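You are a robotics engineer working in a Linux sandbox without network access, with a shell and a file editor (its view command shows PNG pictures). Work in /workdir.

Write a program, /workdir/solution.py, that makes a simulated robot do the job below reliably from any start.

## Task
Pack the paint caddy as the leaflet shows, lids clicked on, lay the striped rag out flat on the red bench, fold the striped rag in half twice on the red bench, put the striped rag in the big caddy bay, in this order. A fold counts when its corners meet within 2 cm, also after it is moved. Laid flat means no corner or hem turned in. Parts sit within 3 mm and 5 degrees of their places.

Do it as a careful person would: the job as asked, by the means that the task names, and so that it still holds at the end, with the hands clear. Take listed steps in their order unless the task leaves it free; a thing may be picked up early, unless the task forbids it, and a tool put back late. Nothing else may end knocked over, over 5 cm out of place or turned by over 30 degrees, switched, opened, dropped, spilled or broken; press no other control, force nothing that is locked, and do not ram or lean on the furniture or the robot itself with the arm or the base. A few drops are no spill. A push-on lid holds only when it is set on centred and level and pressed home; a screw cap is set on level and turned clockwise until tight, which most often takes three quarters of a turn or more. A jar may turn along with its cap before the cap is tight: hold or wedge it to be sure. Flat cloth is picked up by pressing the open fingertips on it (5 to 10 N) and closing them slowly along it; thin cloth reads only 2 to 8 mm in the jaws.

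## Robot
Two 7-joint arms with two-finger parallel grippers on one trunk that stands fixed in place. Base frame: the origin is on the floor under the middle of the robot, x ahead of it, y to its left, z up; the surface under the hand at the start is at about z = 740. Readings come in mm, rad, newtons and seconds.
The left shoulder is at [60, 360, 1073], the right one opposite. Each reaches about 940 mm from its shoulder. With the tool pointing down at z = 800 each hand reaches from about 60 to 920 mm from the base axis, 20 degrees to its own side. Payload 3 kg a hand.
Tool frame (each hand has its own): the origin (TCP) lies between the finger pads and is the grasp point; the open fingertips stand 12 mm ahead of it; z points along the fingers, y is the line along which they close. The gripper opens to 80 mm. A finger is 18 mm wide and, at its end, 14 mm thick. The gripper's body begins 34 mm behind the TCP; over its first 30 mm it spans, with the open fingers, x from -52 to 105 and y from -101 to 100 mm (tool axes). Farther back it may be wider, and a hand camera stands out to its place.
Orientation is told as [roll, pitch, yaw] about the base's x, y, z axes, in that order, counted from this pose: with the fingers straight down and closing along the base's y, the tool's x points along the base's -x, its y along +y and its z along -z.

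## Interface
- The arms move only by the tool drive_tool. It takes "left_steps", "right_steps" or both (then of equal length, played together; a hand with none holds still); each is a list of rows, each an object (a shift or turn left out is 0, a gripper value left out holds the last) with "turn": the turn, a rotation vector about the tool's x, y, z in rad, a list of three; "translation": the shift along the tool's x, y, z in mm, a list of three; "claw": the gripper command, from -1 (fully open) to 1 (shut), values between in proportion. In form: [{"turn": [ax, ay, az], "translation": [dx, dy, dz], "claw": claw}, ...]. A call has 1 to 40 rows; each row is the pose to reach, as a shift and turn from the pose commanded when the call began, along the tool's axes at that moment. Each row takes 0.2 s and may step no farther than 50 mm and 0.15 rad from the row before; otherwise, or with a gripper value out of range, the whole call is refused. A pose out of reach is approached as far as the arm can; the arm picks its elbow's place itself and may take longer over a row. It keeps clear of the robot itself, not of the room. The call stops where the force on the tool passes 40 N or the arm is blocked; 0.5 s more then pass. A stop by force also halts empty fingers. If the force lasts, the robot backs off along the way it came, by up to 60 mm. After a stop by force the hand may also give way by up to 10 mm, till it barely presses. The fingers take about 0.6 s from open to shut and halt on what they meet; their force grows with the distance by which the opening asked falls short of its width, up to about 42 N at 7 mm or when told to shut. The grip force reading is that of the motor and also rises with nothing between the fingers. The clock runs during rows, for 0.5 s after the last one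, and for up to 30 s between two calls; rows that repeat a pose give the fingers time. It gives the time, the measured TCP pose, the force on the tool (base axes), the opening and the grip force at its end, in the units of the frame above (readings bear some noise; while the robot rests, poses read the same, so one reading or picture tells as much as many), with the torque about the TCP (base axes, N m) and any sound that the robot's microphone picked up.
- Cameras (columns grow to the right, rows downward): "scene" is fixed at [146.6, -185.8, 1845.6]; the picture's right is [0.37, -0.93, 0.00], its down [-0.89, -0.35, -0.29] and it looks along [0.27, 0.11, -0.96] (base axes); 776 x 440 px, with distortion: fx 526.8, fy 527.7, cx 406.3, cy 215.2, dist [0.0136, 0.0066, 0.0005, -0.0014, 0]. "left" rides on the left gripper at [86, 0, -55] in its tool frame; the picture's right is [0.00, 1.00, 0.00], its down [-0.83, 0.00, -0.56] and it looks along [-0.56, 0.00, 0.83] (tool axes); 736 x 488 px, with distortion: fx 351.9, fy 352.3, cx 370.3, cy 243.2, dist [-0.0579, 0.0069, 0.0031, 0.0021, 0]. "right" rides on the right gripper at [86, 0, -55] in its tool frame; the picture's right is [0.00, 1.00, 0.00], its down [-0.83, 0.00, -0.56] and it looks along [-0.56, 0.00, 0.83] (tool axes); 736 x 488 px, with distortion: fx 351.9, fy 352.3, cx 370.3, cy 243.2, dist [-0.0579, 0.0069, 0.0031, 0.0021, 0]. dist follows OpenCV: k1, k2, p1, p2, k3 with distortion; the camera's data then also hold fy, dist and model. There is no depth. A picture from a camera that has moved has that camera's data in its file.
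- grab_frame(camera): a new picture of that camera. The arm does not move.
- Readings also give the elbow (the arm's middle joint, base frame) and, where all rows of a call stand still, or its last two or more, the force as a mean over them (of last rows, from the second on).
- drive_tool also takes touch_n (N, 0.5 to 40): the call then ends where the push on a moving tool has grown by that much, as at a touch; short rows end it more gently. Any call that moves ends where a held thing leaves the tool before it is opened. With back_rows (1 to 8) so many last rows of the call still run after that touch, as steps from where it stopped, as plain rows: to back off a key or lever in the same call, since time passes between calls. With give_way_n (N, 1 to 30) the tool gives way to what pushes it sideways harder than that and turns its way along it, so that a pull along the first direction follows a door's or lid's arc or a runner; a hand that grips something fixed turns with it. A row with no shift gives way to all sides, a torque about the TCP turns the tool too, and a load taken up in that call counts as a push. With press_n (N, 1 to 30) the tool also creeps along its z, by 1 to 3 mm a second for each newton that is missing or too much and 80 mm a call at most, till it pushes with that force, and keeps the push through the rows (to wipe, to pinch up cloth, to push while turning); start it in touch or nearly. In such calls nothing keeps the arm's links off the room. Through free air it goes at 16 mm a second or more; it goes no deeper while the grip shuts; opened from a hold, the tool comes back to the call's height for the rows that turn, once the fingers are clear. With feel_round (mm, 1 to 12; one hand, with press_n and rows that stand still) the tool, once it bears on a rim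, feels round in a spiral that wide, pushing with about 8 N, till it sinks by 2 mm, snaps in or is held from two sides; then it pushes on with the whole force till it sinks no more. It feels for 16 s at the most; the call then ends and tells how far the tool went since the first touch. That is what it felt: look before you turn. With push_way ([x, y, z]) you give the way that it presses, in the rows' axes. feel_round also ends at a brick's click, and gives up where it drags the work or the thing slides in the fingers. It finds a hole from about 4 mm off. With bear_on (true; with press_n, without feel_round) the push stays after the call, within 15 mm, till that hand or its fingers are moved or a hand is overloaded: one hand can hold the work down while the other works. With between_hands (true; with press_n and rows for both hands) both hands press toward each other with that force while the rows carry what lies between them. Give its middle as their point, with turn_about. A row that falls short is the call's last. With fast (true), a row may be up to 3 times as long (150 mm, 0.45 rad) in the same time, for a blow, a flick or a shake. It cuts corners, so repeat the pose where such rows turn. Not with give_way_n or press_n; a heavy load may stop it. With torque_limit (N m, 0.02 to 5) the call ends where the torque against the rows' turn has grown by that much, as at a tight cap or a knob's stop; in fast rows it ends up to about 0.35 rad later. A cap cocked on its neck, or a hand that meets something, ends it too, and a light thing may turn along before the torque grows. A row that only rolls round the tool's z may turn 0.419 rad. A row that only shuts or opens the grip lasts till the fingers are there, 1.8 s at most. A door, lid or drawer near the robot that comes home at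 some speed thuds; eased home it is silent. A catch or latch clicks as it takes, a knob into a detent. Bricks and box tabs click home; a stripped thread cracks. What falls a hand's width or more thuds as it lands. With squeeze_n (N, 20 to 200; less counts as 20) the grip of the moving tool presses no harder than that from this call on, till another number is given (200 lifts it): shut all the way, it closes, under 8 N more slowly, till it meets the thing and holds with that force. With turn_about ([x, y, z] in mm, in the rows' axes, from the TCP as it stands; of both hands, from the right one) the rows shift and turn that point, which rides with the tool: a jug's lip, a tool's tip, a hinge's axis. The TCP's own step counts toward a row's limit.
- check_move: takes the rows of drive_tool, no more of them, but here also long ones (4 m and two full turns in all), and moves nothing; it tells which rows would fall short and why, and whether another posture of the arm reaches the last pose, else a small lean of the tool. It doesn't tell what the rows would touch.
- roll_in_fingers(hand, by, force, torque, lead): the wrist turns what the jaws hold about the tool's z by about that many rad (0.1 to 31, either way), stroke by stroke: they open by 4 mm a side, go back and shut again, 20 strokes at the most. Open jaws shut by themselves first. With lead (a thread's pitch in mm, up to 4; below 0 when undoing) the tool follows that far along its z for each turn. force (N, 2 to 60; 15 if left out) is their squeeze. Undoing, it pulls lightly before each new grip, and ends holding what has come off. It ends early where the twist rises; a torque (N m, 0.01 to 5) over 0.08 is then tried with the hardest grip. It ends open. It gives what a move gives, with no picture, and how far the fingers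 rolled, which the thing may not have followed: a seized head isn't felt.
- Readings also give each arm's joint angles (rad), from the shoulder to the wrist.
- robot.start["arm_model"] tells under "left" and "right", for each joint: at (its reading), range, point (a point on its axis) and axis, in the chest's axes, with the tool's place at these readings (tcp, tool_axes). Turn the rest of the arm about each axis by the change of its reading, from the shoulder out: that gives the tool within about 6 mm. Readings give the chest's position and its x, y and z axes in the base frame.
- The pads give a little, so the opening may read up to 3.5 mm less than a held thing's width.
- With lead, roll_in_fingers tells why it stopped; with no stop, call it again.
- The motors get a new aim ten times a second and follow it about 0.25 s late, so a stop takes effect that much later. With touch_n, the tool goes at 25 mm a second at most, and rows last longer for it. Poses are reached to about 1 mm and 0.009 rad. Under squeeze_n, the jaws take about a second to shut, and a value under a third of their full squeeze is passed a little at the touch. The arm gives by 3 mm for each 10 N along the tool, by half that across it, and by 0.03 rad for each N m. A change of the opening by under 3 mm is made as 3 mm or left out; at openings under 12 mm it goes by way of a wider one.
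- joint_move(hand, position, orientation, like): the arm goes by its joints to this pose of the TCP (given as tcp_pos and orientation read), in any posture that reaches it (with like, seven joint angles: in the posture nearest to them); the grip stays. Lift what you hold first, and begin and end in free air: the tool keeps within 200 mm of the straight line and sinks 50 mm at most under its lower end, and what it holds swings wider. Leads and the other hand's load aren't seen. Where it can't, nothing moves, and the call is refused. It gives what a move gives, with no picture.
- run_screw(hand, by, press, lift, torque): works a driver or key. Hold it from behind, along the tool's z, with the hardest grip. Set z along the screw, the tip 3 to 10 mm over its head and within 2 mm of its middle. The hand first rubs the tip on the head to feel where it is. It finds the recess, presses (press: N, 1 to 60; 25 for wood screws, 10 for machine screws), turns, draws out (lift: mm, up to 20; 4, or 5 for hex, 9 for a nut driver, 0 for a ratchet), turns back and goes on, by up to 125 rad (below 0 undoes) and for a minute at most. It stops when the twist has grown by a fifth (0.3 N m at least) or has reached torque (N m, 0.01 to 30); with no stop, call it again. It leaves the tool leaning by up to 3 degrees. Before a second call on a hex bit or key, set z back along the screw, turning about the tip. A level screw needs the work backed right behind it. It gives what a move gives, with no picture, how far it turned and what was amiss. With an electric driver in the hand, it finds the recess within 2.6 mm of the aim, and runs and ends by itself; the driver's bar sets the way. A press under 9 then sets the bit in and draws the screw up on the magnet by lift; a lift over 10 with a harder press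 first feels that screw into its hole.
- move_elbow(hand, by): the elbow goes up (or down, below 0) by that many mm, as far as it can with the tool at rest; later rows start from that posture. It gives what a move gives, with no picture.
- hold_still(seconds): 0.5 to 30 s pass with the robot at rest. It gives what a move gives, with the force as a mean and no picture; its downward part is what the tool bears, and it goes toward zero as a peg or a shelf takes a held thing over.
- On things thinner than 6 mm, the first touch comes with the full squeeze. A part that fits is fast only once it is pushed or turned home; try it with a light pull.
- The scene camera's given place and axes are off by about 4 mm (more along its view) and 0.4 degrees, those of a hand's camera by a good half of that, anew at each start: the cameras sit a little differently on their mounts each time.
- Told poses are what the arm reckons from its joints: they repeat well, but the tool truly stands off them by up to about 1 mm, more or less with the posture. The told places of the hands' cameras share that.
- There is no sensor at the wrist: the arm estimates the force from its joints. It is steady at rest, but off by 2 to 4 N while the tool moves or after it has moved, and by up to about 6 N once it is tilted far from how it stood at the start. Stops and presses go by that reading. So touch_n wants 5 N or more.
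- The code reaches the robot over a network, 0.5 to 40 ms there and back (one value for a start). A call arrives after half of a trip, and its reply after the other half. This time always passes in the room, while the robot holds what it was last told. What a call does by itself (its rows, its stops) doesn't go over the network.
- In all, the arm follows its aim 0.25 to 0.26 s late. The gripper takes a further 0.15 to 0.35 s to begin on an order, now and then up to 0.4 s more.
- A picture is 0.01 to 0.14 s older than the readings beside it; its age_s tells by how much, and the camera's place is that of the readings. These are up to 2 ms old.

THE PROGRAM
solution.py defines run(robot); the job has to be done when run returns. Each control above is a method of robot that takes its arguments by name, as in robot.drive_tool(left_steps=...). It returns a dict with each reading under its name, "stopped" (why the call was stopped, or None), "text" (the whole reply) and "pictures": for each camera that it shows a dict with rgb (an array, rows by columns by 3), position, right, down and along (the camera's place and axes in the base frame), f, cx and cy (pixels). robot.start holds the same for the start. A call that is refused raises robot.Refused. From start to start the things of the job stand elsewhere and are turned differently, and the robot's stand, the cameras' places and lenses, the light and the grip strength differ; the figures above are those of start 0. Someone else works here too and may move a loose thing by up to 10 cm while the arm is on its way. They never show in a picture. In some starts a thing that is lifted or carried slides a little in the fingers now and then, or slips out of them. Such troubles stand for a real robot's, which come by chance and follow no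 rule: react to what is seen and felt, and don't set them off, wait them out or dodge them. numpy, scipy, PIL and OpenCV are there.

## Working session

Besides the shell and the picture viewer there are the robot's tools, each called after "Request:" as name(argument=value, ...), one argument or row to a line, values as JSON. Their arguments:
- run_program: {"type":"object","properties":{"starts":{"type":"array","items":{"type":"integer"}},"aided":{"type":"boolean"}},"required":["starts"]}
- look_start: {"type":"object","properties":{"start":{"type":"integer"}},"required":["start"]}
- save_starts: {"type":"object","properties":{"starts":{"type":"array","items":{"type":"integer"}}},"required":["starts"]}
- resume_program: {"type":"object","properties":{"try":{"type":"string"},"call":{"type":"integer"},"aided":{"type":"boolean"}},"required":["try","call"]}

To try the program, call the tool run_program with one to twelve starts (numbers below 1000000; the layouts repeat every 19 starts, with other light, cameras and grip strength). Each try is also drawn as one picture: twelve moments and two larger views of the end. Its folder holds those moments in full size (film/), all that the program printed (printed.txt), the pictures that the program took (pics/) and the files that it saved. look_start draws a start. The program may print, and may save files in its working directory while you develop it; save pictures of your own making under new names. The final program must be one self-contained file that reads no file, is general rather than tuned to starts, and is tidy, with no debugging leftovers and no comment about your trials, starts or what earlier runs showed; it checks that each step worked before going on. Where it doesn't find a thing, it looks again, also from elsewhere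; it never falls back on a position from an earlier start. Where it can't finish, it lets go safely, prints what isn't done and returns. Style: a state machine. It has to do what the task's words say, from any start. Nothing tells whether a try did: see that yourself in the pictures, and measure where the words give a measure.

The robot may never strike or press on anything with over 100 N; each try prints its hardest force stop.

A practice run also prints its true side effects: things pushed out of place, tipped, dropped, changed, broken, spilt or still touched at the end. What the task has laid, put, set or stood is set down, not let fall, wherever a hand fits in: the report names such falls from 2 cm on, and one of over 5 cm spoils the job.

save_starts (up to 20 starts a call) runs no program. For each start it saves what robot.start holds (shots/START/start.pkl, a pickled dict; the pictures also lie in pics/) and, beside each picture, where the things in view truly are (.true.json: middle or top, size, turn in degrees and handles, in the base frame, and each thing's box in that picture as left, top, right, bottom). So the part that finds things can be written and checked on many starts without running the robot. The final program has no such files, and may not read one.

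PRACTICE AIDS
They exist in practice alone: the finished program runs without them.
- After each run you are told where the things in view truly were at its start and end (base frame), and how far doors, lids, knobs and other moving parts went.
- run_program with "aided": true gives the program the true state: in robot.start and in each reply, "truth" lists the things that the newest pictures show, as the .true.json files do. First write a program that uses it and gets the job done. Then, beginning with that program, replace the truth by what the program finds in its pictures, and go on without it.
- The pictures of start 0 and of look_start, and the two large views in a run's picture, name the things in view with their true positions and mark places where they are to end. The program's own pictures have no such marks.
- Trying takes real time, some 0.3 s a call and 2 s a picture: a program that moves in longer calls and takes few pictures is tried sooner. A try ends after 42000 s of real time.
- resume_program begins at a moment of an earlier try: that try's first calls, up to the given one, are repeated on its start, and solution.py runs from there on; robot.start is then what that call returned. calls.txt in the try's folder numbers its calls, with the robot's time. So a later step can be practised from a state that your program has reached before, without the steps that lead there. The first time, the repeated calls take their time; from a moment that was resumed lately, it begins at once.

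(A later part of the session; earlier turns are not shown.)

```bash
cd /workdir && cat parts/50_rag.py
```

```text
# ---------------------------------------------------------------- handling the rag
# Work with both hands is planned in a frame that has the left hand on its +y side. A lane is such a frame on
# free bench; a path lists (distance still to go along its x, height of the hands, roll of the hands).

PINCH_Z, CLEAR_Z = BENCH_Z + 19, BENCH_Z + 290
PINCH_FORCE, HEM_OPENING = 8.0, 40.0
TRAIL_PATH = [(550, 1255, 0), (490, 1230, 0), (90, 830, 0), (0, 800, 0)]
SPAN_PATH = [(300, 1020, 0), (280, 990, 0), (80, 800, 0), (0, 765, 0)]
# The cloth keeps a sharp bend, so the hands let a hem go while they still hold it up, rolled in line with it.
HEM_Z, HEM_ROLL = BENCH_Z + 56, 0.6
HEM_EXIT = (-26, HEM_Z + 60, HEM_ROLL)
# Into the bay: (y in the caddy's frame, height, roll of the hand).
STOW_PATH = [(289, 762, 0.0), (239, 790, -0.25), (184, 815, -0.45), (114, 815, -0.45), (60, 790, -0.25),
             (12, 774, -0.3)]
SPREAD_PATH = [(330, BENCH_Z + 305, 0), (285, BENCH_Z + 275, 0), (90, HEM_Z + 20, 0.3), (10, HEM_Z, HEM_ROLL)]
# By the number of folds made: the least and the most that the outline's sides may measure along x and y.
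NEAT_SIZES = np.array([[(416, 278), (446, 306)], [(283, 206), (309, 228)], [(138, 205), (166, 232)]])
# For either fold: the fingers' distance from the sides, the hands' tilts to try, and the aim's offset.
FOLD_INSETS, FOLD_TILTS, FOLD_OFFSETS = (32.0, 25.0), ((0.02, 0.04), (0.045, 0.06, 0.08)), ((3.0, -5.0), (-3.0, 0.0))
FOLD_OPENING, FOLD_HOLD = 46.0, 36.0
STOW_GRIP, STOW_OPENING = 8.0, 44.0


def first_of(choices):
    return next(filter(None, choices), {})


def pair(gap, lean=0.0):
    """Both hands back to back on a frame's y axis, closing along its x."""
    return {hand: (np.array([0, SIDE[hand] * gap / 2, 0]), attitude(-SIDE[hand] * math.pi / 2, -lean)) for hand in HANDS}


def alone(hand, roll=0.0):
    """One hand at a frame's origin, closing along its y."""
    return {hand: (np.zeros(3), attitude(0.0, 0.0, roll))}


def shifted(poses, frame, shift):
    """Poses of hands, given in a frame and shifted in it, in the base frame."""
    return {hand: (placed(frame, place + shift), turned(UP * frame[2]) @ axes) for hand, (place, axes) in poses.items()}


def leeway(place):
    """How far a hand may lean to gain reach; the higher it is, the farther."""
    return np.interp(place[2] - BENCH_Z, (28, 38, 55, 190, 310, 400), (0.0, 0.2, 0.3, 0.45, 0.55, 0.95))


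def eased(hand, place, axes):
    """Above the bench, a hand leans away from its shoulder, or toward it, if it needs to for its reach."""
    hinge = unit(np.cross(place - SHOULDER[hand], UP))
    for _ in range(round(leeway(place) / 0.025)):
        span = stretch(hand, place, axes)
        axes = turned(0.025 * np.sign(span - np.clip(span, WRIST_NEAR + 10, WRIST_FAR - 10)) * hinge) @ axes
    return place, axes


def tilted(poses, inward, angle):
    """Poses at an edge of the cloth, rolled so that the outer finger, which has none under it, nears the bench."""
    return {hand: (place, turned(angle * np.cross(at(inward, 0), UP)) @ axes) for hand, (place, axes) in poses.items()}


def widened(grips, gain):
    return {hand: (place + (0, SIDE[hand] * gain / 2, 0), axes) for hand, (place, axes) in grips.items()}


def along(grips, lane, way, path):
    """The stations of hands that follow a path on a lane, this way along its x."""
    return [shifted({hand: (place, turned([0, way * roll, 0]) @ axes) for hand, (place, axes) in grips.items()},
                    lane, (-way * togo, 0, z)) for togo, z, roll in path]


def fold_path(half):
    """Over a crease and down at a slant, so that the flap hangs straight; only the last bit draws it taut."""
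    slant = [(togo, BENCH_Z + togo - 10, roll) for togo, roll in ((half, 0), (0.62 * half, 0), (56, 0.3))]
    return [(1.5 * half, BENCH_Z + 0.8 * half, 0), *slant, (21, BENCH_Z + 38, 0.5)]


class Folder:
    """The states that lay the rag out flat, fold it twice and put it in the big bay."""

    def __init__(self, site):
        self.site, self.arms = site, site.arms
        self.spot = self.outline = self.corners = self.yaw = None
        self.tips, self.strokes = [], []
        self.way, self.held_at, self.smoothed = 1.0, np.zeros(2), False
        self.hangs = self.short_hangs = self.misses = self.spreads = self.slides = self.folds = self.done = 0

    # -- looking

    def blanked(self, hand, view):
        """A hand's picture without the caddy, the leaflet and the other arm."""
        self.site.hide_caddy(view)
        self.site.hide_leaflet(view)
        place, axes = self.arms.pose(OTHER[hand])
        hull = place + HAND_HULL @ axes.T
        view.hide(hull)
        view.hide(np.vstack([hull[-4:], hull[-4:] - hull[-4:].mean(axis=0) + self.arms.reading[OTHER[hand] + "_elbow"]]))
        return view

    def see(self, hand, spot, distance):
        """The rag's outline near a spot; where part of it is out of sight, the hand looks again from elsewhere."""
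        views = []
        for yaw in (0.0, 0.6, -0.6):
            target = at(spot + 0.2 * distance * heading(yaw), BENCH_Z)
            views.append(self.blanked(hand, self.site.look_at(hand, target, distance, attitude(yaw, 0.5))))
            self.outline = rag_on_bench(self.site, views)
            spot = self.spot = self.outline.middle
            if self.site.busy or not self.outline.cut.any():
                break
        return self.outline

    # -- planning and moving

    def can_pinch(self, poses):
        points = self.site.obstacles()
        return all(in_reach(hand, place, axes, 4) and clearance(place, axes, 46, points) > 2
                   for hand, (place, axes) in poses.items())

    def pinch_pose(self, hand, spot, yaw, leans=(0.0, 0.15, -0.15, 0.3, -0.3, -0.45)):
        """A hand and its pose for a pinch at a spot, with the first of these leans that will do; else nothing."""
        choices = ({hand: (at(spot, PINCH_Z), attitude(yaw, -lean))} for lean in leans)
        return first_of(filter(self.can_pinch, choices))

    def fold_poses(self, frame, length):
        """Poses for both hands near the ends of an edge that lies on a frame's y axis and faces its x, or None."""
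        poses = {}
        for hand in HANDS:
            spot = placed(frame, (FOLD_OPENING / 2 - FOLD_HOLD, SIDE[hand] * (length / 2 - FOLD_INSETS[self.folds])))
            leans = (0.27, 0.35, 0.15, 0.05) if hand == "right" else (0.2, 0.3) if self.folds else (0.2, 0.1, 0.0)
            poses.update(self.pinch_pose(hand, spot, frame[2] - SIDE[hand] * math.pi / 2, leans))
        return poses if len(poses) == 2 else None

    def lane(self, footprint, stations, later, yaws, spots=None):
        """The cost of the best frame, if any, where a footprint lies free and the hands reach; and that frame.

        Room for the stations of later work, the first of the yaws and a place in line with the bay are preferred.
        """
        site = self.site
        spots = Grid(site.bench, 640, 10.0).xy.reshape(-1, 2) if spots is None else spots
        spots = np.pad(spots[site.room(spots) > 0], ((0, 0), (0, 1)))
        best, least = None, np.inf
        for yaw in yaws:
            turn = np.array([0, 0, yaw])
            covered = spots[:, None, :2] + placed(turn, footprint)
            margins = [site.room(covered).min(axis=1) - 2]
            for hand, (place, axes) in [pose for poses in stations + later for pose in shifted(poses, turn, 0).items()]:
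                span = stretch(hand, spots + place, axes)
                room = site.above_furniture(spots[:, None] + place + HAND_HULL @ axes.T).min(axis=1)
                reach = np.minimum(WRIST_FAR - 4 - span, span - WRIST_NEAR - 15) + 145 * leeway(place)
                margins.append(np.minimum(reach, room - 2))
            cost = np.exp(-np.maximum(margins + 2 * margins[:1], -200) / 20).sum(axis=0) + 0.6 * abs(yaw - yaws[0])
            cost += abs(within(site.caddy, covered.mean(axis=1))[:, 0]) / 500 + 3 * np.less(margins, 0).sum(axis=0)
            cost[np.min(margins[:1 + sum(map(len, stations))], axis=0) < 0] = np.inf
            if cost.min(initial=np.inf) < least:
                best, least = np.array([*spots[cost.argmin(), :2], yaw]), cost.min()
        return least, best

    def follow(self, stations, **options):
        return self.arms.travel({hand: [eased(hand, *poses[hand]) for poses in stations]
                                 for hand in stations[0]}, **options)

    def closing_in(self, frame, gap, lean):
        """Stations high over a frame that take the hands from side by side to close together on its y axis."""
        return [shifted(pair(gap + share * (320 - gap), lean), subframe(frame, 0, 0, -share * frame[2]), (0, 0, CLEAR_Z))
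                for share in (1.0, 0.75, 0.5, 0.25, 0.0)]

    def approach(self, poses, opening):
        routes = {hand: self.site.way(hand, place + 90 * UP, axes) for hand, (place, axes) in poses.items()}
        self.arms.travel(routes, opening=opening)

    def close_in(self, frame, gap, lean, opening):
        stations = self.closing_in(frame, gap, lean)
        self.arms.travel({hand: self.site.way(hand, *pose) for hand, pose in stations[0].items()}, opening=opening)
        self.follow(stations[1:])

    def pinch(self, poses, opening, anchor=(0, 0), check=True):
        """Press the open fingertips on the cloth and close them; a finger on the anchor's side stays where it is."""
        arms = self.arms
        self.follow([shifted(poses, np.zeros(3), 22 * UP)], opening=opening)
        self.follow([poses], touch_n=10)
        arms.jaws(list(poses), [opening] * 3, press_n=PINCH_FORCE)
        gaps = [opening] * 3 + [*np.linspace(opening, 13, int(opening / 6)), 0, 0, 0, 0]
        lagging = [opening, *gaps[:-4], 6, 6, 6]
        self.site.busy += list(poses)
        arms.play({hand: [(arms.aim[hand][0] + at(anchor, 0) * (opening - lag) / 2, axes, gap)
                          for gap, lag in zip(gaps if any(anchor) else gaps[:-2], lagging)]
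                   for hand, (_, axes) in poses.items()}, press_n=PINCH_FORCE)
        if check:
            self.check_hold()

    def holds(self, hand):
        return 0.7 < self.arms.width(hand) < 25

    def check_hold(self):
        for hand in self.site.busy:
            if not self.holds(hand):
                raise Setback(f"the rag is not in the {hand} hand")

    def grips(self, frame):
        """The poses of the hands that hold the rag, in a frame and without their height."""
        return {hand: (at(within(frame, place), 0), turned(-UP * frame[2]) @ axes)
                for hand, (place, axes) in self.arms.aim.items() if hand in self.site.busy}

    def drape(self, frame, ways, path, size, yaws, rise, later=lambda way: [], span=None):
        """Lift the rag off a frame, turn with it to a free lane, and lay it down along that; gives the lane.

        The lane also suits the stations of later work. With a span, the hands draw the held edge taut first.
        """
        arms, hands = self.arms, self.site.busy
        grips = self.grips(frame)
        slack = span - norm(grips["left"][0] - grips["right"][0]) if span else 0.0
        plans = []
        for rank, way in enumerate(ways):
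            footprint = border(size[0] / 2, size[1] / 2, 9) + (way * (20 - size[0] / 2), 0)
            stations = along(widened(grips, slack), np.zeros(3), way, path + ([HEM_EXIT] if span else []))
            cost, lane = self.lane(footprint, stations, later(way), yaws)
            plans.append((cost + 12 * rank, way, lane, footprint))
        _, way, lane, footprint = min(plans, key=lambda plan: plan[0])
        if lane is None:
            raise Setback("there is no room for the rag on the bench")
        self.spot, self.held_at = placed(lane, footprint.mean(axis=0)), lane[:2]
        start = along(grips, lane, way, path)[0]
        before, after = (angles(hands[0], *poses[hands[0]])[0][0] for poses in (arms.aim, start))
        change = subframe(lane, -way * path[0][0], 0) - frame
        change[2] = after - before + wrap(change[2] - after + before)
        self.follow([shifted(grips, frame + share * change, (0, 0, rise + share * (path[0][1] - rise)))
                     for share in np.arange(6) / 6] + [start], speed=180)
        self.check_hold()
        if span:
            grips = widened(grips, self.pull_taut(slack))
        self.follow(along(grips, lane, way, path[1:]), speed=140)
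        self.check_hold()
        return lane

    def pull_taut(self, slack):
        """Draw the hands apart till the edge between them is straight; tells by how much."""
        arms = self.arms
        before = arms.aim["left"][0] - arms.aim["right"][0]

        def spread(by, **options):
            return self.follow([{hand: (place + SIDE[hand] * unit(before) * by / 2, axes)
                                 for hand, (place, axes) in arms.aim.items()}], **options)

        spread(-8)
        if not spread(max(slack, 0) + 42, speed=10, touch_n=5):
            raise Setback("the rag's edge does not come taut")
        spread(-6)
        return max(norm(arms.aim["left"][0] - arms.aim["right"][0]) - norm(before), 0.0)

    def let_go(self, opening=40, exits=((0, 0, 90),), keep=()):
        arms, hands = self.arms, [hand for hand in self.site.busy if hand not in keep]
        self.site.busy = list(keep)
        arms.jaws(hands, [opening])
        self.follow([{hand: (arms.aim[hand][0] + step, arms.aim[hand][1]) for hand in hands} for step in exits], speed=90)

    def set_aside(self):
        """Put the rag down on free bench from the one hand that holds it."""
        place = self.arms.aim[self.site.busy[0]][0]
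        height = max(place[2], BENCH_Z + 240)
        path = [(60, height, 0), (0, BENCH_Z + 45, 0)]
        self.drape(at(place, 0), [-1], path, (260, 400), (0.0, -0.5, 0.5), height)
        self.let_go(JAW)

    # -- seeing how far the work has come

    def read_rag(self):
        """See how the rag lies, and go on from there."""
        site = self.site
        site.clutter = np.zeros((0, 3))
        if self.spot is None:
            if self.hangs and self.part_in_bay() is not None:
                return State.CHECK_BAY
            views = [self.blanked(hand, view) for hand, view in zip(HANDS, site.overview(self.hangs + 1))]
            self.spot = rag_on_bench(site, views).middle
        self.see("left", self.spot, (470, 340, 290)[self.folds])
        site.retreat()
        neat, hems = self.is_neat(), self.outline.hems(self.held_at)
        share = self.outline.area / (RAG_LONG * RAG_SHORT)
        self.strokes = self.outline.wanting(*hems[0]) if hems and share > 0.85 and not self.smoothed else []
        if self.strokes:
            return State.SMOOTH_RAG
        if neat:
            self.done = self.folds + 1
            return (State.FOLD_ONCE, State.FOLD_TWICE, State.STOW_RAG)[self.folds]
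        return self.begin_anew(hems)

    def begin_anew(self, hems):
        """Spread the rag by a long edge if one lies open; else hang it, if it is folded by a loose corner."""
< truncated lines 291-329 >
...oses, 44)
                self.pinch(tilted(poses, inward, 0.02), 44, 0.4 * inward)
                return True
        return False

    def tip_grip(self, tips, depth):
        """A hand and its pose for pinching the rag this far from one of its tips, and the way that tip points."""
        for hand in HANDS:
            for tip in tips:
                outward = bearing(-self.outline.inward(tip))
                place = at(tip - depth * heading(outward), PINCH_Z)
                for lean, spin in itertools.product((0.0, -0.15, 0.15, -0.3, 0.3), (-1, -3, 1, 3, -2, 2)):
                    poses = {hand: (place, attitude(outward + spin * math.pi / 4, lean))}
                    if self.can_pinch(poses):
                        return hand, poses, outward
        raise Setback("the rag is out of reach")

    def hang_rag(self):
        """Lift the rag and trail it onto the bench: what hangs lowest, and lies last, is a corner.

        A tip is taken with a narrow pinch, and with a wide one after a miss. Where layers cling together,
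        so that the rag hangs short, a narrow pinch well inside takes the top one alone.
        """
        site, arms = self.site, self.arms
        self.hangs, self.spreads = self.hangs + 1, 0
        depth, opening = (85, 40) if self.short_hangs % 3 == 2 else (55, 60) if self.misses % 2 else (19, 40)
        hand, poses, outward = self.tip_grip([*self.tips, *np.roll(self.outline.tips(), -(self.hangs // 3), axis=0)], depth)
        place, axes = poses[hand]
        site.go(hand, place + 100 * UP, axes, opening=opening)
        self.misses += 1
        self.pinch(poses, opening)
        self.misses = 0
        if hand == "right":
            self.set_aside()
            return State.READ_RAG
        facing = np.clip(wrap(bearing(axes[:, 1]) - outward + 0.8) - 0.8, -2.6, 0.9)
        frame = at(place, bearing(axes[:, 1]) - facing)
        tail = {h: (np.array([-450, 0, PINCH_Z]), attitude(-math.pi / 2 * (h == "left"))) for h in HANDS}
        lane = self.drape(frame, [1], TRAIL_PATH, (500, 200), np.radians([90, 75, 105, 60, 120]), BENCH_Z + 170,
                          lambda way: [tail])
        outline = self.see("right", placed(lane, (-370, 0)), 380)
        self.tips = outline.points[[within(lane, outline.points)[:, 0].argmin()]]
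        if norm(self.tips[0] - lane[:2]) > 375:
            self.short_hangs = 0
            return State.SPAN_RAG
        self.short_hangs += 1
        arms.move(hand, at(arms.aim[hand][0], BENCH_Z + 40))
        self.let_go(JAW)
        return State.HANG_RAG

    def span_rag(self):
        """Hold the rag by two opposite corners and lay it down: the other two then point away from the hands."""
        arms, outline, tip = self.arms, self.outline, self.tips[0]
        axis = unit(arms.aim["left"][0][:2] - tip)
        stripes = outline.stripes(tip + 50 * axis, 70)
        way = math.copysign(1, wrap(bearing(stripes) - bearing(axis), math.pi))
        inward = outline.inward(tip)
        poses = self.pinch_pose("right", tip + 20 * inward, bearing(inward) + way * 0.7)
        if not poses:
            arms.move("left", at(arms.aim["left"][0], BENCH_Z + 40))
            self.let_go(JAW)
            return State.HANG_RAG
        self.approach(poses, 40)
        self.pinch(poses, 40)
        frame = between(arms.aim["right"][0], arms.aim["left"][0])
        ends = [shifted(pair(410), np.array([-way * 110, -side * 75, side * way * 0.58]), UP * PINCH_Z) for side in (1, -1)]
        self.drape(frame, [way], SPAN_PATH, (250, 540), np.radians([0, 12, -12, 24, -24, -36]), BENCH_Z + 200,
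                   lambda _: ends)
        self.let_go(60)
        return State.READ_RAG

    def spread_rag(self):
        """Held by the two corners of a long edge, the rag hangs open and can be laid out."""
        def folding(way):
            middle = np.array([way * (20 - RAG_SHORT / 2), 0, 0])
            return (along(pair(240, 0.1), middle - UP * math.pi / 2, -1, [(200, PINCH_Z, 0)])
                    + along(pair(175, 0.27), middle, -1, [(-160, HEM_Z, HEM_ROLL)]))

        frame = between(self.arms.aim["right"][0], self.arms.aim["left"][0])
        lane = self.drape(frame, [self.way, -self.way], SPREAD_PATH, (RAG_SHORT + 10, RAG_LONG + 90),
                          np.radians([0, 6, -6, 14, 22, 30]), BENCH_Z + 220, folding, RAG_LONG - 34)
        self.let_hem_go(unit(lane[:2] - self.spot))
        self.site.retreat()
        self.smoothed = False
        return State.READ_RAG

    def let_hem_go(self, way):
        """Open the fingers and draw them from under the hem in this direction, so that it sinks."""
        poses = {hand: self.arms.aim[hand] for hand in self.site.busy}
        self.site.busy = []
        self.arms.jaws(list(poses), [HEM_OPENING])
        self.follow([shifted(poses, np.zeros(3), at(onward * way, rise)) for onward, rise in ((30, 8), (36, 60))], speed=70)

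    def smooth_rag(self):
        """Stroke outward over each corner or hem that stands up or is turned over, and press it down."""
        arms, self.smoothed = self.arms, True
        for spot, outward in self.strokes:
            choices = (self.pinch_pose(hand, spot - 8 * outward, yaw) for hand in HANDS for yaw in (0.0, -0.8, 0.8))
            for hand, (place, axes) in first_of(choices).items():
                start = place - at(75 * outward, 0)
                self.site.go(hand, start + 45 * UP, axes, opening=0)
                arms.travel({hand: [(start + UP, axes), (place + UP, axes), (place - 3 * UP, axes)]}, speed=90)
                arms.jaws([hand], [0] * 2, press_n=5)
                arms.move(hand, place + 45 * UP)
        return State.READ_RAG

    # -- folding it and putting it away

    def find_again(self, frame, guess, reach):
        """Where the hands' cameras now show the end of the rag that lay on a frame's y axis."""
        views, pattern = [self.site.look(hand) for hand in HANDS], self.outline.pattern(frame, 60)
        for reach, step, cell in ((reach, 2.0, 3.0), (5, 0.4, 1.0)):
            guess, score = match_pattern(views, pattern, BENCH_Z + 3, guess, reach,
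                                         guess[2] + np.radians(step * np.arange(-4, 5)), cell)
        if score < 0.35:
            raise Setback("the rag is not where it had been seen")
        return guess

    def halving_lane(self, target, grips):
        """How far the rag is best drawn along in the first fold, for the sake of both folds; gives its trailing end."""
        middle = np.array([RAG_LONG / 4, 0, math.pi / 2])
        stations = (along(grips, np.zeros(3), -1, [(5, BENCH_Z + 40, 0.5)])
                    + along(pair(165, 0.27), middle, -1, [(130, PINCH_Z, 0), (-150, HEM_Z, HEM_ROLL)]))
        _, lane = self.lane(placed(middle, border(RAG_SHORT / 2, RAG_LONG / 4, 9)), [], stations, target[2:],
                            placed(target, patch(0, 380, 0, 0, 39, 1)))
        return target if lane is None else lane

    def left_behind(self, source):
        """Whether a layer still lies where the loose corners of the lifted edge were."""
        spots = placed(at(self.corners[2], source[2]), [[at(xy, BENCH_Z + 2) for xy in patch(-18, -8, -70, -15, 4, 10)]])
        return (tint(self.site.look("left").colours_at(spots), 1) < 0.55 * tint(BENCH_COLOUR, 1)).mean() > 0.3

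    def take_layers(self, poses, source):
        """Pinch an edge and raise it a little; where a layer slips under the fingers, try again with more tilt."""
        inward = -heading(source[2])
        for tilt in FOLD_TILTS[self.folds]:
            self.pinch(tilted(poses, inward, tilt), FOLD_OPENING, inward, check=False)
            grips, low = self.grips(subframe(source, 3 - FOLD_HOLD, 0)), dict(self.arms.aim)
            self.follow([shifted(low, np.zeros(3), at(20 * inward, 40))], speed=90)
            if all(map(self.holds, HANDS)) and not (self.folds and self.left_behind(source)):
                return grips
            self.follow([shifted(low, np.zeros(3), 5 * UP)], speed=90)
            self.site.busy = []
        raise Setback("the rag's edge is not in both hands")

    def fold_over(self):
        """Take an end of the rag by its corners and lay it on the opposite end."""
        corners, folds = self.corners, self.folds
        source, target = between(corners[1], corners[2]), between(corners[0], corners[3])
        poses = self.fold_poses(source, norm(corners[2] - corners[1]))
        if poses is None:
            return self.begin_anew(self.outline.hems(self.held_at))
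        gap, half = norm(poses["left"][0] - poses["right"][0]), norm((source - target)[:2]) / 2
        self.close_in(source, gap, 0.25, FOLD_OPENING)
        grips, path = self.take_layers(poses, source), fold_path(half)
        lane = target if folds else self.halving_lane(target, grips)
        self.follow(along(grips, target, -1, path[:1]) + along(grips, lane, -1, path[:3]), speed=120)
        self.check_hold()
        lane = self.find_again(target, lane, 45)
        self.follow(along(grips, subframe(lane, *FOLD_OFFSETS[folds]), -1, path[3:]), speed=90)
        self.check_hold()
        self.let_hem_go(-heading(lane[2]))
        self.folds, self.yaw = folds + 1, lane[2] if folds else handy(lane[2] + math.pi / 2)
        room = self.site.beside_caddy(placed(lane, patch(half, half, -RAG_SHORT / 2, RAG_SHORT / 2, 1, 5))).min()
        onward = 0.0 if folds else max(102 - room, 0.0)
        self.stroke_hem(lane, grips, FOLD_INSETS[folds], onward)
        self.spot = placed(lane, (half / 2 - onward, 0))
        self.follow(self.closing_in(subframe(lane, 130, 0), gap, 0.25)[::-1])
        self.site.retreat()
        return State.READ_RAG

    def stroke_hem(self, lane, grips, inset, onward):
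        """Stroke outward over both corners of a hem that has just been laid down, press them, and draw them on."""
        arms, height, outer = self.arms, PINCH_Z + 3 + 3 * self.folds, widened(grips, 2 * (inset - 16))
        self.follow(along(widened(outer, -30), lane, -1, [(70, height + 55, 0), (70, height, 0)])
                    + along(outer, lane, -1, [(12, height, 0), (12, height - 6, 0)]), speed=70, opening=0)
        arms.jaws(HANDS, [0] * 3, press_n=5)
        if onward:
            self.follow([shifted(arms.aim, np.zeros(3), at(-onward * heading(lane[2]), 0))], speed=60, press_n=5)
        self.follow([shifted(arms.aim, np.zeros(3), 75 * UP)], speed=120)

    def slide(self, hand, ground, start, goal):
        """Press the spread fingertips on the folded rag and slide it from one frame to another."""
        arms = self.arms
        place, axes = shifted(alone(hand), start, UP * (ground + 23))[hand]
        self.site.go(hand, place + 40 * UP, axes, opening=JAW)
        arms.move(hand, place, touch_n=10)
        arms.jaws([hand], [JAW] * 3, press_n=6)
        low = arms.aim[hand][0][2]
        self.follow([shifted(alone(hand), start + share * (goal - start), UP * low) for share in (0.5, 1.0)],
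                    speed=60, spin=0.5, press_n=6)
        arms.move(hand, arms.aim[hand][0] + 70 * UP, speed=90)

    def turn_rag(self):
        """Slide the folded rag round till its crease faces the big bay."""
        goal = subframe(self.site.caddy, 0, STOW_PATH[0][0] + 90, -math.pi / 2)
        self.slide("left", BENCH_Z, subframe(between(*self.corners[1:3]), -RAG_SHORT / 4 - 3, 0), goal)
        self.spot, self.yaw = goal[:2], goal[2]
        return State.READ_RAG

    def stow_rag(self):
        """Draw the folded rag by its crease over the caddy's side, so that its layers never hang free."""
        site, arms = self.site, self.arms
        frame = subframe(between(self.corners[1], self.corners[2]), 0, 0, math.pi / 2)
        if abs(wrap(frame[2] - site.caddy[2])) > 0.15 or abs(within(site.caddy, frame[:2])[0]) > 25:
            return State.TURN_RAG
        site.find_caddy_from_above()
        poses = shifted(alone("right"), frame, (0, STOW_GRIP, PINCH_Z + 3))
        self.approach(poses, STOW_OPENING)
        self.pinch(poses, STOW_OPENING, heading(frame[2] + math.pi / 2))
        place, axes = arms.aim["right"]
        start = within(site.caddy, place)[1]
        self.follow([{"right": (at(place, STOW_PATH[0][1]), axes)}]
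                    + [shifted(alone("right", roll), site.caddy, (0, y, z)) for y, z, roll in STOW_PATH if y < start - 20],
                    speed=70)
        self.check_hold()
        onward = at(heading(site.caddy[2] - math.pi / 2), 0)
        arms.move("right", arms.aim["right"][0] + 4 * onward - 9 * UP, touch_n=8)
        self.slides = 0
        self.let_go(20, [3 * onward + 15 * UP, 10 * onward + 50 * UP])
        return State.CHECK_BAY

    def centre_rag(self):
        """Slide the folded rag off the bay's walls."""
        caddy, corners = self.site.caddy, self.corners
        start = between(corners[1:3].mean(axis=0), corners[[0, 3]].mean(axis=0))
        self.slides += 1
        self.slide("right", CADDY_FLOOR, subframe(start, 0, 8), subframe(caddy, BAY_MIDDLE[0], BAY_MIDDLE[1] + 8))
        return State.CHECK_BAY

    def check_bay(self):
        """The rag has to lie within the bay, folded as it was; else it is taken out to be done again."""
        site = self.site
        middle, self.yaw = self.part_in_bay(), site.caddy[2] - math.pi / 2
        if middle is None:
            raise Setback("the rag is not in the big bay")
        if self.folds == 2:
            neat = self.is_neat()
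            room = (BAY_HALF - abs(within(site.caddy, self.outline.points) - BAY_MIDDLE)).min()
            if -30 < room < 4 and self.slides < 2:
                return State.CENTRE_RAG
            if neat and room > -6:
                self.done = 4
                return State.DONE
        self.done = self.folds = 0
        spot = BAY_MIDDLE + np.clip(within(site.caddy, middle) - BAY_MIDDLE, (-90, 0), (90, 40))
        poses = shifted(alone("right"), site.caddy, at(spot, CADDY_FLOOR + 22))
        self.approach(poses, 60)
        self.pinch(poses, 60)
        self.arms.move("right", self.arms.aim["right"][0] + 300 * UP, speed=120)
        self.set_aside()
        return State.READ_RAG

    def recover(self):
        """After a setback: put the rag down if it is still held, rise clear and look for it anew."""
        site, arms = self.site, self.arms
        keep = [hand for hand in site.busy if self.holds(hand) and arms.place(hand)[2] > BENCH_Z + 70][:1]
        free, site.busy = [hand for hand in site.busy if hand not in keep], keep
        if free:
            arms.jaws(free, [HEM_OPENING])
        site.retreat()
        for hand in keep:
            try:
                site.go(OTHER[hand], *PARKING[OTHER[hand]])
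                self.set_aside()
            except Setback:
                arms.move(hand, at(arms.aim[hand][0], BENCH_Z + 45), touch_n=6)
                self.let_go()
            site.retreat()
        self.spot = None
        return State.READ_RAG
```

```bash
cd /workdir && cat parts/45_cloth.py parts/10_motion.py parts/90_main.py
```

```text
# ---------------------------------------------------------------- seeing the rag

RAG_LONG, RAG_SHORT, STRIPE_PITCH = 429.0, 292.0, 47.2
QUADRANTS = np.array([(-1, -1), (1, -1), (1, 1), (-1, 1)])


def tint(colours, channel):
    """How far red outweighs another channel."""
    return (colours[..., 0] - colours[..., channel]) / (colours[..., 0] + colours[..., channel] + 1e-3)


def handy(yaw):
    """Of a frame's yaw and its opposite, the one at which the hands can work on its y axis without crossing."""
    return wrap(yaw + math.pi / 4, math.pi) - math.pi / 4


class Outline:
    """The rag's shape from above: of the cells that look like cloth, the patch with the most stripes."""

    def __init__(self, grid, cloth, blue, shown):
        blobs, count = ndimage.label(ndimage.binary_opening(cloth & shown, np.ones((2, 2))))
        striped = ndimage.sum_labels(blue & (blobs > 0), blobs, np.arange(count + 1)) * grid.cell ** 2
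        if striped.max() < 150:
            raise Setback("the rag is not to be seen")
        self.grid = grid
        self.mask = ndimage.binary_fill_holes(blobs == striped.argmax())
        self.blue = blue & self.mask
        contours = cv2.findContours(self.mask.astype(np.uint8), cv2.RETR_EXTERNAL, cv2.CHAIN_APPROX_NONE)[0]
        cells = tuple(max(contours, key=len)[:, 0, ::-1].T)
        self.points = grid.xy[cells]
        self.cut = ndimage.binary_dilation(~shown, iterations=3)[cells]
        self.middle = grid.xy[self.mask].mean(axis=0)
        self.area = self.mask.sum() * grid.cell ** 2
        slope_x, slope_y = np.gradient(cv2.GaussianBlur(self.blue.astype(np.float32), (0, 0), 1.5))
        self.grain = (slope_x + 1j * slope_y) ** 2

    def corners(self, yaw=None):
        """Where its four straightened sides meet, in the order of QUADRANTS for a frame at about this yaw.

        Without a yaw, the frame's x runs along the longer sides.
        """
        middle, size, degrees = cv2.minAreaRect(self.points.astype(np.float32))
        turn = math.radians(degrees) + (math.pi / 2 if size[0] < size[1] else 0.0)
        turn = handy(turn) if yaw is None else yaw + wrap(turn - yaw, math.pi / 2)
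        lines = []
        for angle in turn + np.arange(-2, 2) * math.pi / 2:
            out, along = within(np.array([*middle, angle]), self.points).T
            side = (out > out.max() - 30) & (abs(along) < 0.85 * along.max())
            slope, offset = least_squares(lambda line: line[0] * along[side] + line[1] - out[side] if side.any() else 0,
                                          (0.0, out.max() - 3), loss="soft_l1").x
            normal = heading(angle) - np.clip(slope, -0.3, 0.3) * heading(angle + math.pi / 2)
            lines.append([*normal, normal @ middle + offset + self.grid.cell / 2])
        meeting = np.stack([lines, np.roll(lines, -1, axis=0)], axis=1)
        return np.linalg.solve(meeting[..., :2], meeting[..., 2:])[..., 0]

    def gaps(self, spots):
        """How far the outline stays from each of these spots."""
        return np.linalg.norm(self.points - spots[:, None], axis=2).min(axis=1)

    def near(self, spot, reach):
        return np.linalg.norm(self.grid.xy - spot, axis=2) < reach

    def inward(self, tip):
        return unit(self.grid.xy[self.mask & self.near(tip, 45)].mean(axis=0) - tip)

    def tips(self):
        """Where the outline comes to a point, those most like a corner first."""
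        disc = cv2.getStructuringElement(cv2.MORPH_ELLIPSE, (int(22 / self.grid.cell) * 2 + 1,) * 2).astype(np.float32)
        filled = self.grid.read(cv2.filter2D(self.mask.astype(np.float32), -1, disc / disc.sum()), self.points)
        pointed = (filled == ndimage.minimum_filter1d(filled, 31, mode="wrap")) & (filled < 0.47)
        pointed &= ~ndimage.maximum_filter1d(self.cut, 9, mode="wrap")
        merit = np.linalg.norm(self.points - self.middle, axis=1) / 1500 - filled
        return self.points[pointed][np.argsort(-merit[pointed])]

    def stripes(self, spot, reach):
        """The direction of the stripes near a spot; they run along the rag's long sides."""
        return heading(np.angle(self.grain[self.near(spot, reach)].sum()) / 2 + math.pi / 2)

    def hems(self, suspect):
        """The long edges that lie open from tip to tip, the cleanest first, and one at a suspect place later.

        Each is given as its right tip, its left tip, and the way it faces along the x of the frame between them.
        A long edge runs with the stripes beside it; with no hem turned in, it also keeps their spacing.
        """
        found, slopes = [], np.arange(-0.2, 0.201, 0.005)
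        cells, grain, blue = self.grid.xy[self.mask], self.grain[self.mask], self.blue[self.mask]
        for right, left in itertools.combinations(sorted(self.tips(), key=lambda tip: tip @ (0.35, 1)), 2):
            frame, length = between(right, left), norm(left - right)
            way = -math.copysign(1, within(frame, self.middle)[0])
            out, along = (within(frame, cells) * (way, 1)).T
            close, beside = (-65 < out) & (out < 0), blue & (-105 < out) & (out < -12)
            if not -95 < length - RAG_LONG < 25 or (close & blue).sum() * self.grid.cell ** 2 < 500 or not beside.any():
                continue
            parallel = (grain[close].sum() * np.exp(-2j * frame[2])).real / abs(grain[close]).sum()
            waves = np.exp(2j * math.pi * (out[beside] + 3 - slopes[:, None] * along[beside]) / STRIPE_PITCH).mean(axis=1)
            best = abs(waves).argmax()
            astray = max(abs(np.angle(waves[best])) * STRIPE_PITCH / math.pi, abs(slopes[best]) * length)
            cost = astray + abs(length - RAG_LONG) / 4 + 8 * (norm(frame[:2] - suspect) < 80)
            if parallel > 0.75:
                found.append((cost - 40 * abs(waves[best]) - 200 * parallel, right, left, way))
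        return [hem[1:] for hem in sorted(found, key=lambda hem: hem[0])]

    def wanting(self, right, left, way):
        """Bare spots that a flat rag with this long edge would reach, each with the way that leads outward there."""
        frame = between(right, left)
        along = within(frame, self.points)[:, 1]
        frame = subframe(frame, -way * (RAG_SHORT / 2 - 2), (along.max() + along.min()) / 2)
        rim = np.array([spot for spot in patch(-1, 1, -1, 1, 4, 6) if abs(spot).max() == 1])
        spots = placed(frame, rim * (RAG_SHORT / 2 - 3, RAG_LONG - np.ptp(along) / 2))
        bare = (self.gaps(spots) > 9) & ~self.grid.read(self.mask, spots)
        return [(spot, heading(frame[2] + bearing(np.trunc(side)))) for spot, side in zip(spots[bare], rim[bare])]

    def pattern(self, frame, reach):
        """A pattern, in this frame, by which to find again the part of the outline near the frame's y axis."""
        local = within(frame, self.grid.xy)
        depth = ndimage.distance_transform_edt(self.mask) + ndimage.distance_transform_edt(~self.mask)
        band = (depth * self.grid.cell < 9) & (abs(local[..., 0]) < reach)
        return [(local[band & self.mask][::7], NOT_BARE, 1.0), (local[band & ~self.mask][::7], votes(BARE), 1.0)]


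def side_lengths(corners):
    """Lengths of the two sides along x, and of the two along y."""
    return np.linalg.norm(np.roll(corners, -1, axis=0) - corners, axis=1).reshape(2, 2).T


def between(right, left):
    """The frame midway between two spots whose y axis runs from the first to the second."""
    return np.array([*(right + left)[:2] / 2, wrap(bearing(left - right) - math.pi / 2)])


def subframe(frame, x, y, yaw=0.0):
    return np.array([*placed(frame, (x, y)), frame[2] + yaw])


def rag_on_bench(site, views):
    grid = Grid(site.bench, 640, 2.0)
    cells = grid.level(BENCH_Z + 3)
    seen = np.array([view.classes_at(cells) for view in views])
    redness = np.array([tint(view.colours_at(cells), 1) for view in views])
    shown = (seen != HIDDEN) & site.on_bench(cells, 8)
    if not np.isin(seen[shown], BARE).any():
        raise Setback("the bench is not to be seen")
    bare = shown & (redness > 0.58 * np.median(redness[shown & np.isin(seen, BARE)]))
    return Outline(grid, ~bare.any(axis=0), (seen == BLUE).any(axis=0), shown.any(axis=0))


def rag_in_bay(site, view):
    grid = Grid(placed(site.caddy, BAY_MIDDLE), 260, 1.5)
    cells = grid.level(CADDY_FLOOR + 5)
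    seen, warmth = view.classes_at(cells), tint(view.colours_at(cells), 2)
    rim = placed(site.caddy, [[at(BAY_MIDDLE + xy, CADDY_TOP) for xy in border(*(BAY_HALF + 3), 20)]])
    shown = (seen != HIDDEN) & (within(site.caddy, grid.xy)[..., 1] > BAY_MIDDLE[1] - BAY_HALF[1] - 10)
    return Outline(grid, warmth < 0.72 * np.median(tint(view.colours_at(rim), 2)), seen == BLUE, shown)
import contextlib
import enum
import itertools
import math

import cv2
import numpy as np
from scipy import ndimage
from scipy.optimize import least_squares
from scipy.spatial.transform import Rotation

HANDS = ("left", "right")
OTHER = {"left": "right", "right": "left"}
SIDE = {"left": 1.0, "right": -1.0}
UP = np.array([0.0, 0.0, 1.0])
FINGERS_DOWN = np.diag([-1.0, 1.0, -1.0])
TIP = 12.0
JAW = 80.0
SHOULDER = {hand: np.array([60.0, 360.0 * SIDE[hand], 1073.0]) for hand in HANDS}
WRIST_NEAR, WRIST_FAR = 235.0, 700.0
HAND_HULL = np.array([(x, side * y, z) for x, y, z in (
    (0, 36, TIP), (0, 56, -15), (-52, 101, -34), (0, 101, -34), (40, 101, -34), (108, 30, -34), (-85, 30, -100),
    (85, 30, -100), (-85, 85, -100), (0, 85, -100), (85, 85, -100), (-85, 85, -150), (85, 85, -150), (-85, 85, -200),
    (85, 85, -200), (-85, 85, -250), (85, 85, -250)) for side in (-1, 1)])


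class Setback(Exception):
    """A step did not work as it should."""


def attitude(yaw=0.0, pitch=0.0, roll=0.0):
    """Tool axes (as columns) for an orientation in the robot's convention."""
    return Rotation.from_euler("xyz", [roll, pitch, yaw]).as_matrix() @ FINGERS_DOWN


def turned(vector):
    return Rotation.from_rotvec(vector).as_matrix()


def turn_between(a, b):
    """Rotation vector, in the axes of a, that takes the axes a to the axes b."""
    return Rotation.from_matrix(a.T @ b).as_rotvec()


def wrap(angle, period=2 * math.pi):
    return (angle + period / 2) % period - period / 2


def heading(angle):
    return np.array([math.cos(angle), math.sin(angle)])


def bearing(vector):
    return math.atan2(vector[1], vector[0])


def norm(vector):
    return float(np.linalg.norm(vector))


def unit(vector):
    return np.asarray(vector, float) / max(norm(vector), 1e-9)


def at(xy, z):
    return np.array([xy[0], xy[1], z], float)


def stretch(hand, place, axes=FINGERS_DOWN):
    """Distance from the shoulder to the wrist with the tool at this pose."""
    arm = np.asarray(place, float) - 207 * axes[:, 2] - SHOULDER[hand]
    along = arm @ axes[:, 2]
    return np.hypot(along, np.sqrt(np.maximum((arm * arm).sum(axis=-1) - along ** 2, 0)) - 88)


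def angles(hand, place, axes):
    """Yaw, pitch and roll of a pose, the yaw wound as the wrist can take it, and the wrist's twist."""
    roll, pitch, yaw = Rotation.from_matrix(axes @ FINGERS_DOWN).as_euler("xyz")
    outward = bearing(place - 207 * axes[:, 2] - SHOULDER[hand])
    twist = wrap(SIDE[hand] * (yaw - outward) + 0.785)
    return np.array([outward + SIDE[hand] * (twist - 0.785), pitch, roll]), twist


def in_reach(hand, place, axes, spare=0.0):
    return (WRIST_NEAR <= stretch(hand, place, axes) <= WRIST_FAR - spare
            and abs(angles(hand, place, axes)[1]) < 2.7)


def clearance(place, axes, opening, points):
    """How far the hand at this pose stays from points that stand on the bench."""
    x, y, z = ((points - place) @ axes).T
    y, half = abs(y), opening / 2
    parts = [(-10, 10, half, half + 16, TIP), (-11, 11, half, half + 28, -15),
             (-52, 40, -1e3, 101, -34), (40, 108, -1e3, 30, -34), (-85, 85, -1e3, 85, -100)]
    return min(np.max([x0 - x, x - x1, y0 - y, y - y1, 2 * (z - front)], axis=0).min()
               for x0, x1, y0, y1, front in parts)


def lowest_of_hand(place, axes, opening):
    corners = [(x, y * side, z) for side in (-1, 1) for x, y, z in (
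        (-9, opening / 2 + 14, TIP), (9, opening / 2 + 14, TIP), (-52, 101, -34), (40, 101, -34), (105, 30, -34))]
    return float((place + np.array(corners) @ axes.T)[:, 2].min())


class Arms:
    """Moves the hands through poses given in the base frame."""

    def __init__(self, robot):
        self.robot = robot
        self.reading = robot.start
        self.aim = {hand: self.pose(hand) for hand in HANDS}
        self.heard = ""
        self.stuck = set()

    def pose(self, hand):
        roll, pitch, yaw = self.reading[hand + "_orientation"]
        return np.array(self.reading[hand + "_tcp_pos"], float), attitude(yaw, pitch, roll)

    def place(self, hand):
        return self.pose(hand)[0]

    def width(self, hand):
        return float(self.reading[hand + "_gripper_width"])

    def force(self, hand):
        return np.array(self.reading[hand + "_contact_force"], float)

    def is_cramped(self, hand):
        joints = self.reading[hand + "_joint angles"]
        return hand in self.stuck or abs(joints[2]) > 1.0 or abs(joints[4]) > 1.4 or joints[5] < 0.1

    def _steps(self, hand, poses):
        origin, axes = self.aim[hand]
        steps = []
        for place, facing, opening in poses:
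            step = {"translation": (axes.T @ (place - origin)).tolist(), "turn": turn_between(axes, facing).tolist()}
            if opening is not None:
                step["claw"] = float(np.clip(1 - 2 * opening / JAW, -1, 1))
            steps.append(step)
        return steps

    def allows(self, hand, route):
        steps = self._steps(hand, [(place, axes, None) for place, axes in route])
        return "short" not in self.robot.check_move(**{hand + "_steps": steps})["text"]

    def play(self, rows, **options):
        """Play rows of (place, axes, opening or None) for each hand; true if a wanted touch ended them."""
        for first in range(0, len(next(iter(rows.values()))), 40):
            part = {hand: poses[first:first + 40] for hand, poses in rows.items()}
            steps = {hand + "_steps": self._steps(hand, poses) for hand, poses in part.items()}
            self.reading = self.robot.drive_tool(**steps, **options)
            stopped, text = self.reading["stopped"], self.reading["text"]
            self.heard += "".join(line for line in text.splitlines() if line.startswith("heard"))
            missed = 0.0
            for hand, poses in part.items():
                (place, facing, _), (here, axes) = poses[-1], self.pose(hand)
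                off = max(norm(here - place), 125 * norm(turn_between(axes, facing)))
                self.aim[hand] = (here, axes) if stopped or off > 5 or "press_n" in options else (place, facing)
                missed = max(missed, off)
            if stopped and "touch_n" in options and "the force on the tool" in stopped:
                return True
            if stopped:
                raise Setback(f"the move was stopped ({stopped})")
            if "out of reach" in text and missed > 6:
                self.stuck |= {hand for hand in part if f"{hand} hand out of reach" in text}
                raise Setback("a hand fell short of its aim")
        return False

    def unwind(self, hand, place, axes):
        """Go to a pose in free air by the joints, ending with the elbow up."""
        (yaw, pitch, roll), twist = angles(hand, place, axes)
        like = [-SIDE[hand] * bearing(place - SHOULDER[hand]), -0.1, 0.0, 2.2, 0.0, 1.0 + pitch, twist - 0.785]
        self.reading = self.robot.joint_move(hand=hand, position=place.tolist(), like=[float(q) for q in like],
                                             orientation=[float(roll), float(pitch), float(wrap(yaw))])
        self.aim[hand] = self.pose(hand)
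        self.stuck.discard(hand)

    def route(self, hand, place, axes, height):
        """Poses that lead up to a height, across, round the shoulder if need be, and down to a pose."""
        start, facing = self.aim[hand]
        first, last = at(start, max(start[2], height)), at(place, max(place[2], height))
        before, after = angles(hand, first, facing)[0], angles(hand, last, axes)[0]
        route = [(first, facing)]
        for share in np.arange(1, 6) / 6:
            via, turn = first + share * (last - first), attitude(*(before + share * (after - before)))
            while stretch(hand, via, turn) < WRIST_NEAR + 10:
                via = via + 5 * unit(at(via - SHOULDER[hand], 0))
            route.append((via, turn))
        return route + [(last, axes), (np.asarray(place, float), axes)]

    def travel(self, routes, speed=240.0, spin=0.7, opening=None, **options):
        """Take hands along routes of (place, axes) together, easing in and out."""
        legs = {}
        for hand, route in routes.items():
            poses = [self.aim[hand]] + [(np.asarray(p, float), a) for p, a in route]
            times = [max(norm(b[0] - a[0]) / speed, norm(turn_between(a[1], b[1])) / spin, 1e-6)
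                     for a, b in zip(poses, poses[1:])]
            legs[hand] = poses, np.concatenate([[0.0], np.cumsum(times)])
        needed = max(times[-1] for _, times in legs.values()) / 0.2
        count = 1
        while True:
            index = np.arange(count)
            pace = np.minimum(1.0, (np.minimum(index, index[::-1]) + 1) * 0.4)
            if pace.sum() >= needed:
                break
            count += 1
        rows = {}
        for hand, (poses, times) in legs.items():
            rows[hand] = []
            gap = opening.get(hand) if isinstance(opening, dict) else opening
            for t in np.cumsum(pace) / pace.sum() * times[-1]:
                k = int(np.clip(np.searchsorted(times, t) - 1, 0, len(poses) - 2))
                share = (t - times[k]) / (times[k + 1] - times[k])
                (p, a), (q, b) = poses[k], poses[k + 1]
                rows[hand].append((p + share * (q - p), a @ turned(share * turn_between(a, b)), gap))
        return self.play(rows, **options)

    def move(self, hand, place, axes=None, **options):
        return self.travel({hand: [(place, self.aim[hand][1] if axes is None else axes)]}, **options)

    def jaws(self, hands, openings, **options):
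        """Step the fingers through these openings with the hands at rest."""
        return self.play({hand: [(*self.aim[hand], gap) for gap in openings] for hand in hands}, **options)


# ---------------------------------------------------------------- the job

RAG_STEPS = ("laid out flat", "folded once", "folded twice", "in the big bay")
MOST_SETBACKS, MOST_STEPS = 24, 160


def run_states(robot, steps, state):
    """Go from state to state till one is reached that is not among these steps."""
    setbacks = 0
    for _ in range(MOST_STEPS):
        if state not in steps:
            return state
        try:
            state = steps[state]()
        except (Setback, robot.Refused) as trouble:
            print(f"Setback in {state.name}: {trouble}")
            setbacks += 1
            state = State.RECOVER if setbacks < MOST_SETBACKS else State.GIVE_UP
    return State.GIVE_UP


def give_up(robot, packer, folder):
    """Put down what is held, take the hands away and tell what is left undone."""
    for step in (packer.let_go, folder.recover):
        try:
            step()
        except (Setback, robot.Refused) as trouble:
            print(f"Setback while letting go: {trouble}")
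    undone = [f"the {title(name)} is not in its place" for name in PARTS if name not in packer.site.packed]
    undone += [f"the rag is not {step}" for step in RAG_STEPS[folder.done:]]
    print("Not done: " + "; ".join(undone) + ".")


def run(robot):
    site = Workplace(robot)
    packer, folder = Packer(site), Folder(site)
    packing = {State.SURVEY: packer.survey, State.CHOOSE: packer.choose, State.SEARCH: packer.search,
               State.NUDGE: packer.nudge, State.PICK: packer.pick, State.SET_DOWN: packer.set_down,
               State.SEAT_POT: packer.seat_pot, State.FIT_LID: packer.fit_lid, State.LAY_BRUSH: packer.lay_brush,
               State.TRIM_BRUSH: packer.trim_brush, State.CHECK_CADDY: packer.check_caddy,
               State.RECOVER: packer.recover}
    folding = {State.READ_RAG: folder.read_rag, State.HANG_RAG: folder.hang_rag, State.SPAN_RAG: folder.span_rag,
               State.SPREAD_RAG: folder.spread_rag, State.SMOOTH_RAG: folder.smooth_rag,
               State.FOLD_ONCE: folder.fold_over, State.FOLD_TWICE: folder.fold_over, State.TURN_RAG: folder.turn_rag,
               State.STOW_RAG: folder.stow_rag, State.CENTRE_RAG: folder.centre_rag, State.CHECK_BAY: folder.check_bay,
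               State.RECOVER: folder.recover}
    state = run_states(robot, packing, State.SURVEY)
    state = run_states(robot, folding, state)
    if state is State.DONE:
        print("Done: the caddy is packed, and the rag lies folded in its big bay.")
    else:
        give_up(robot, packer, folder)
```

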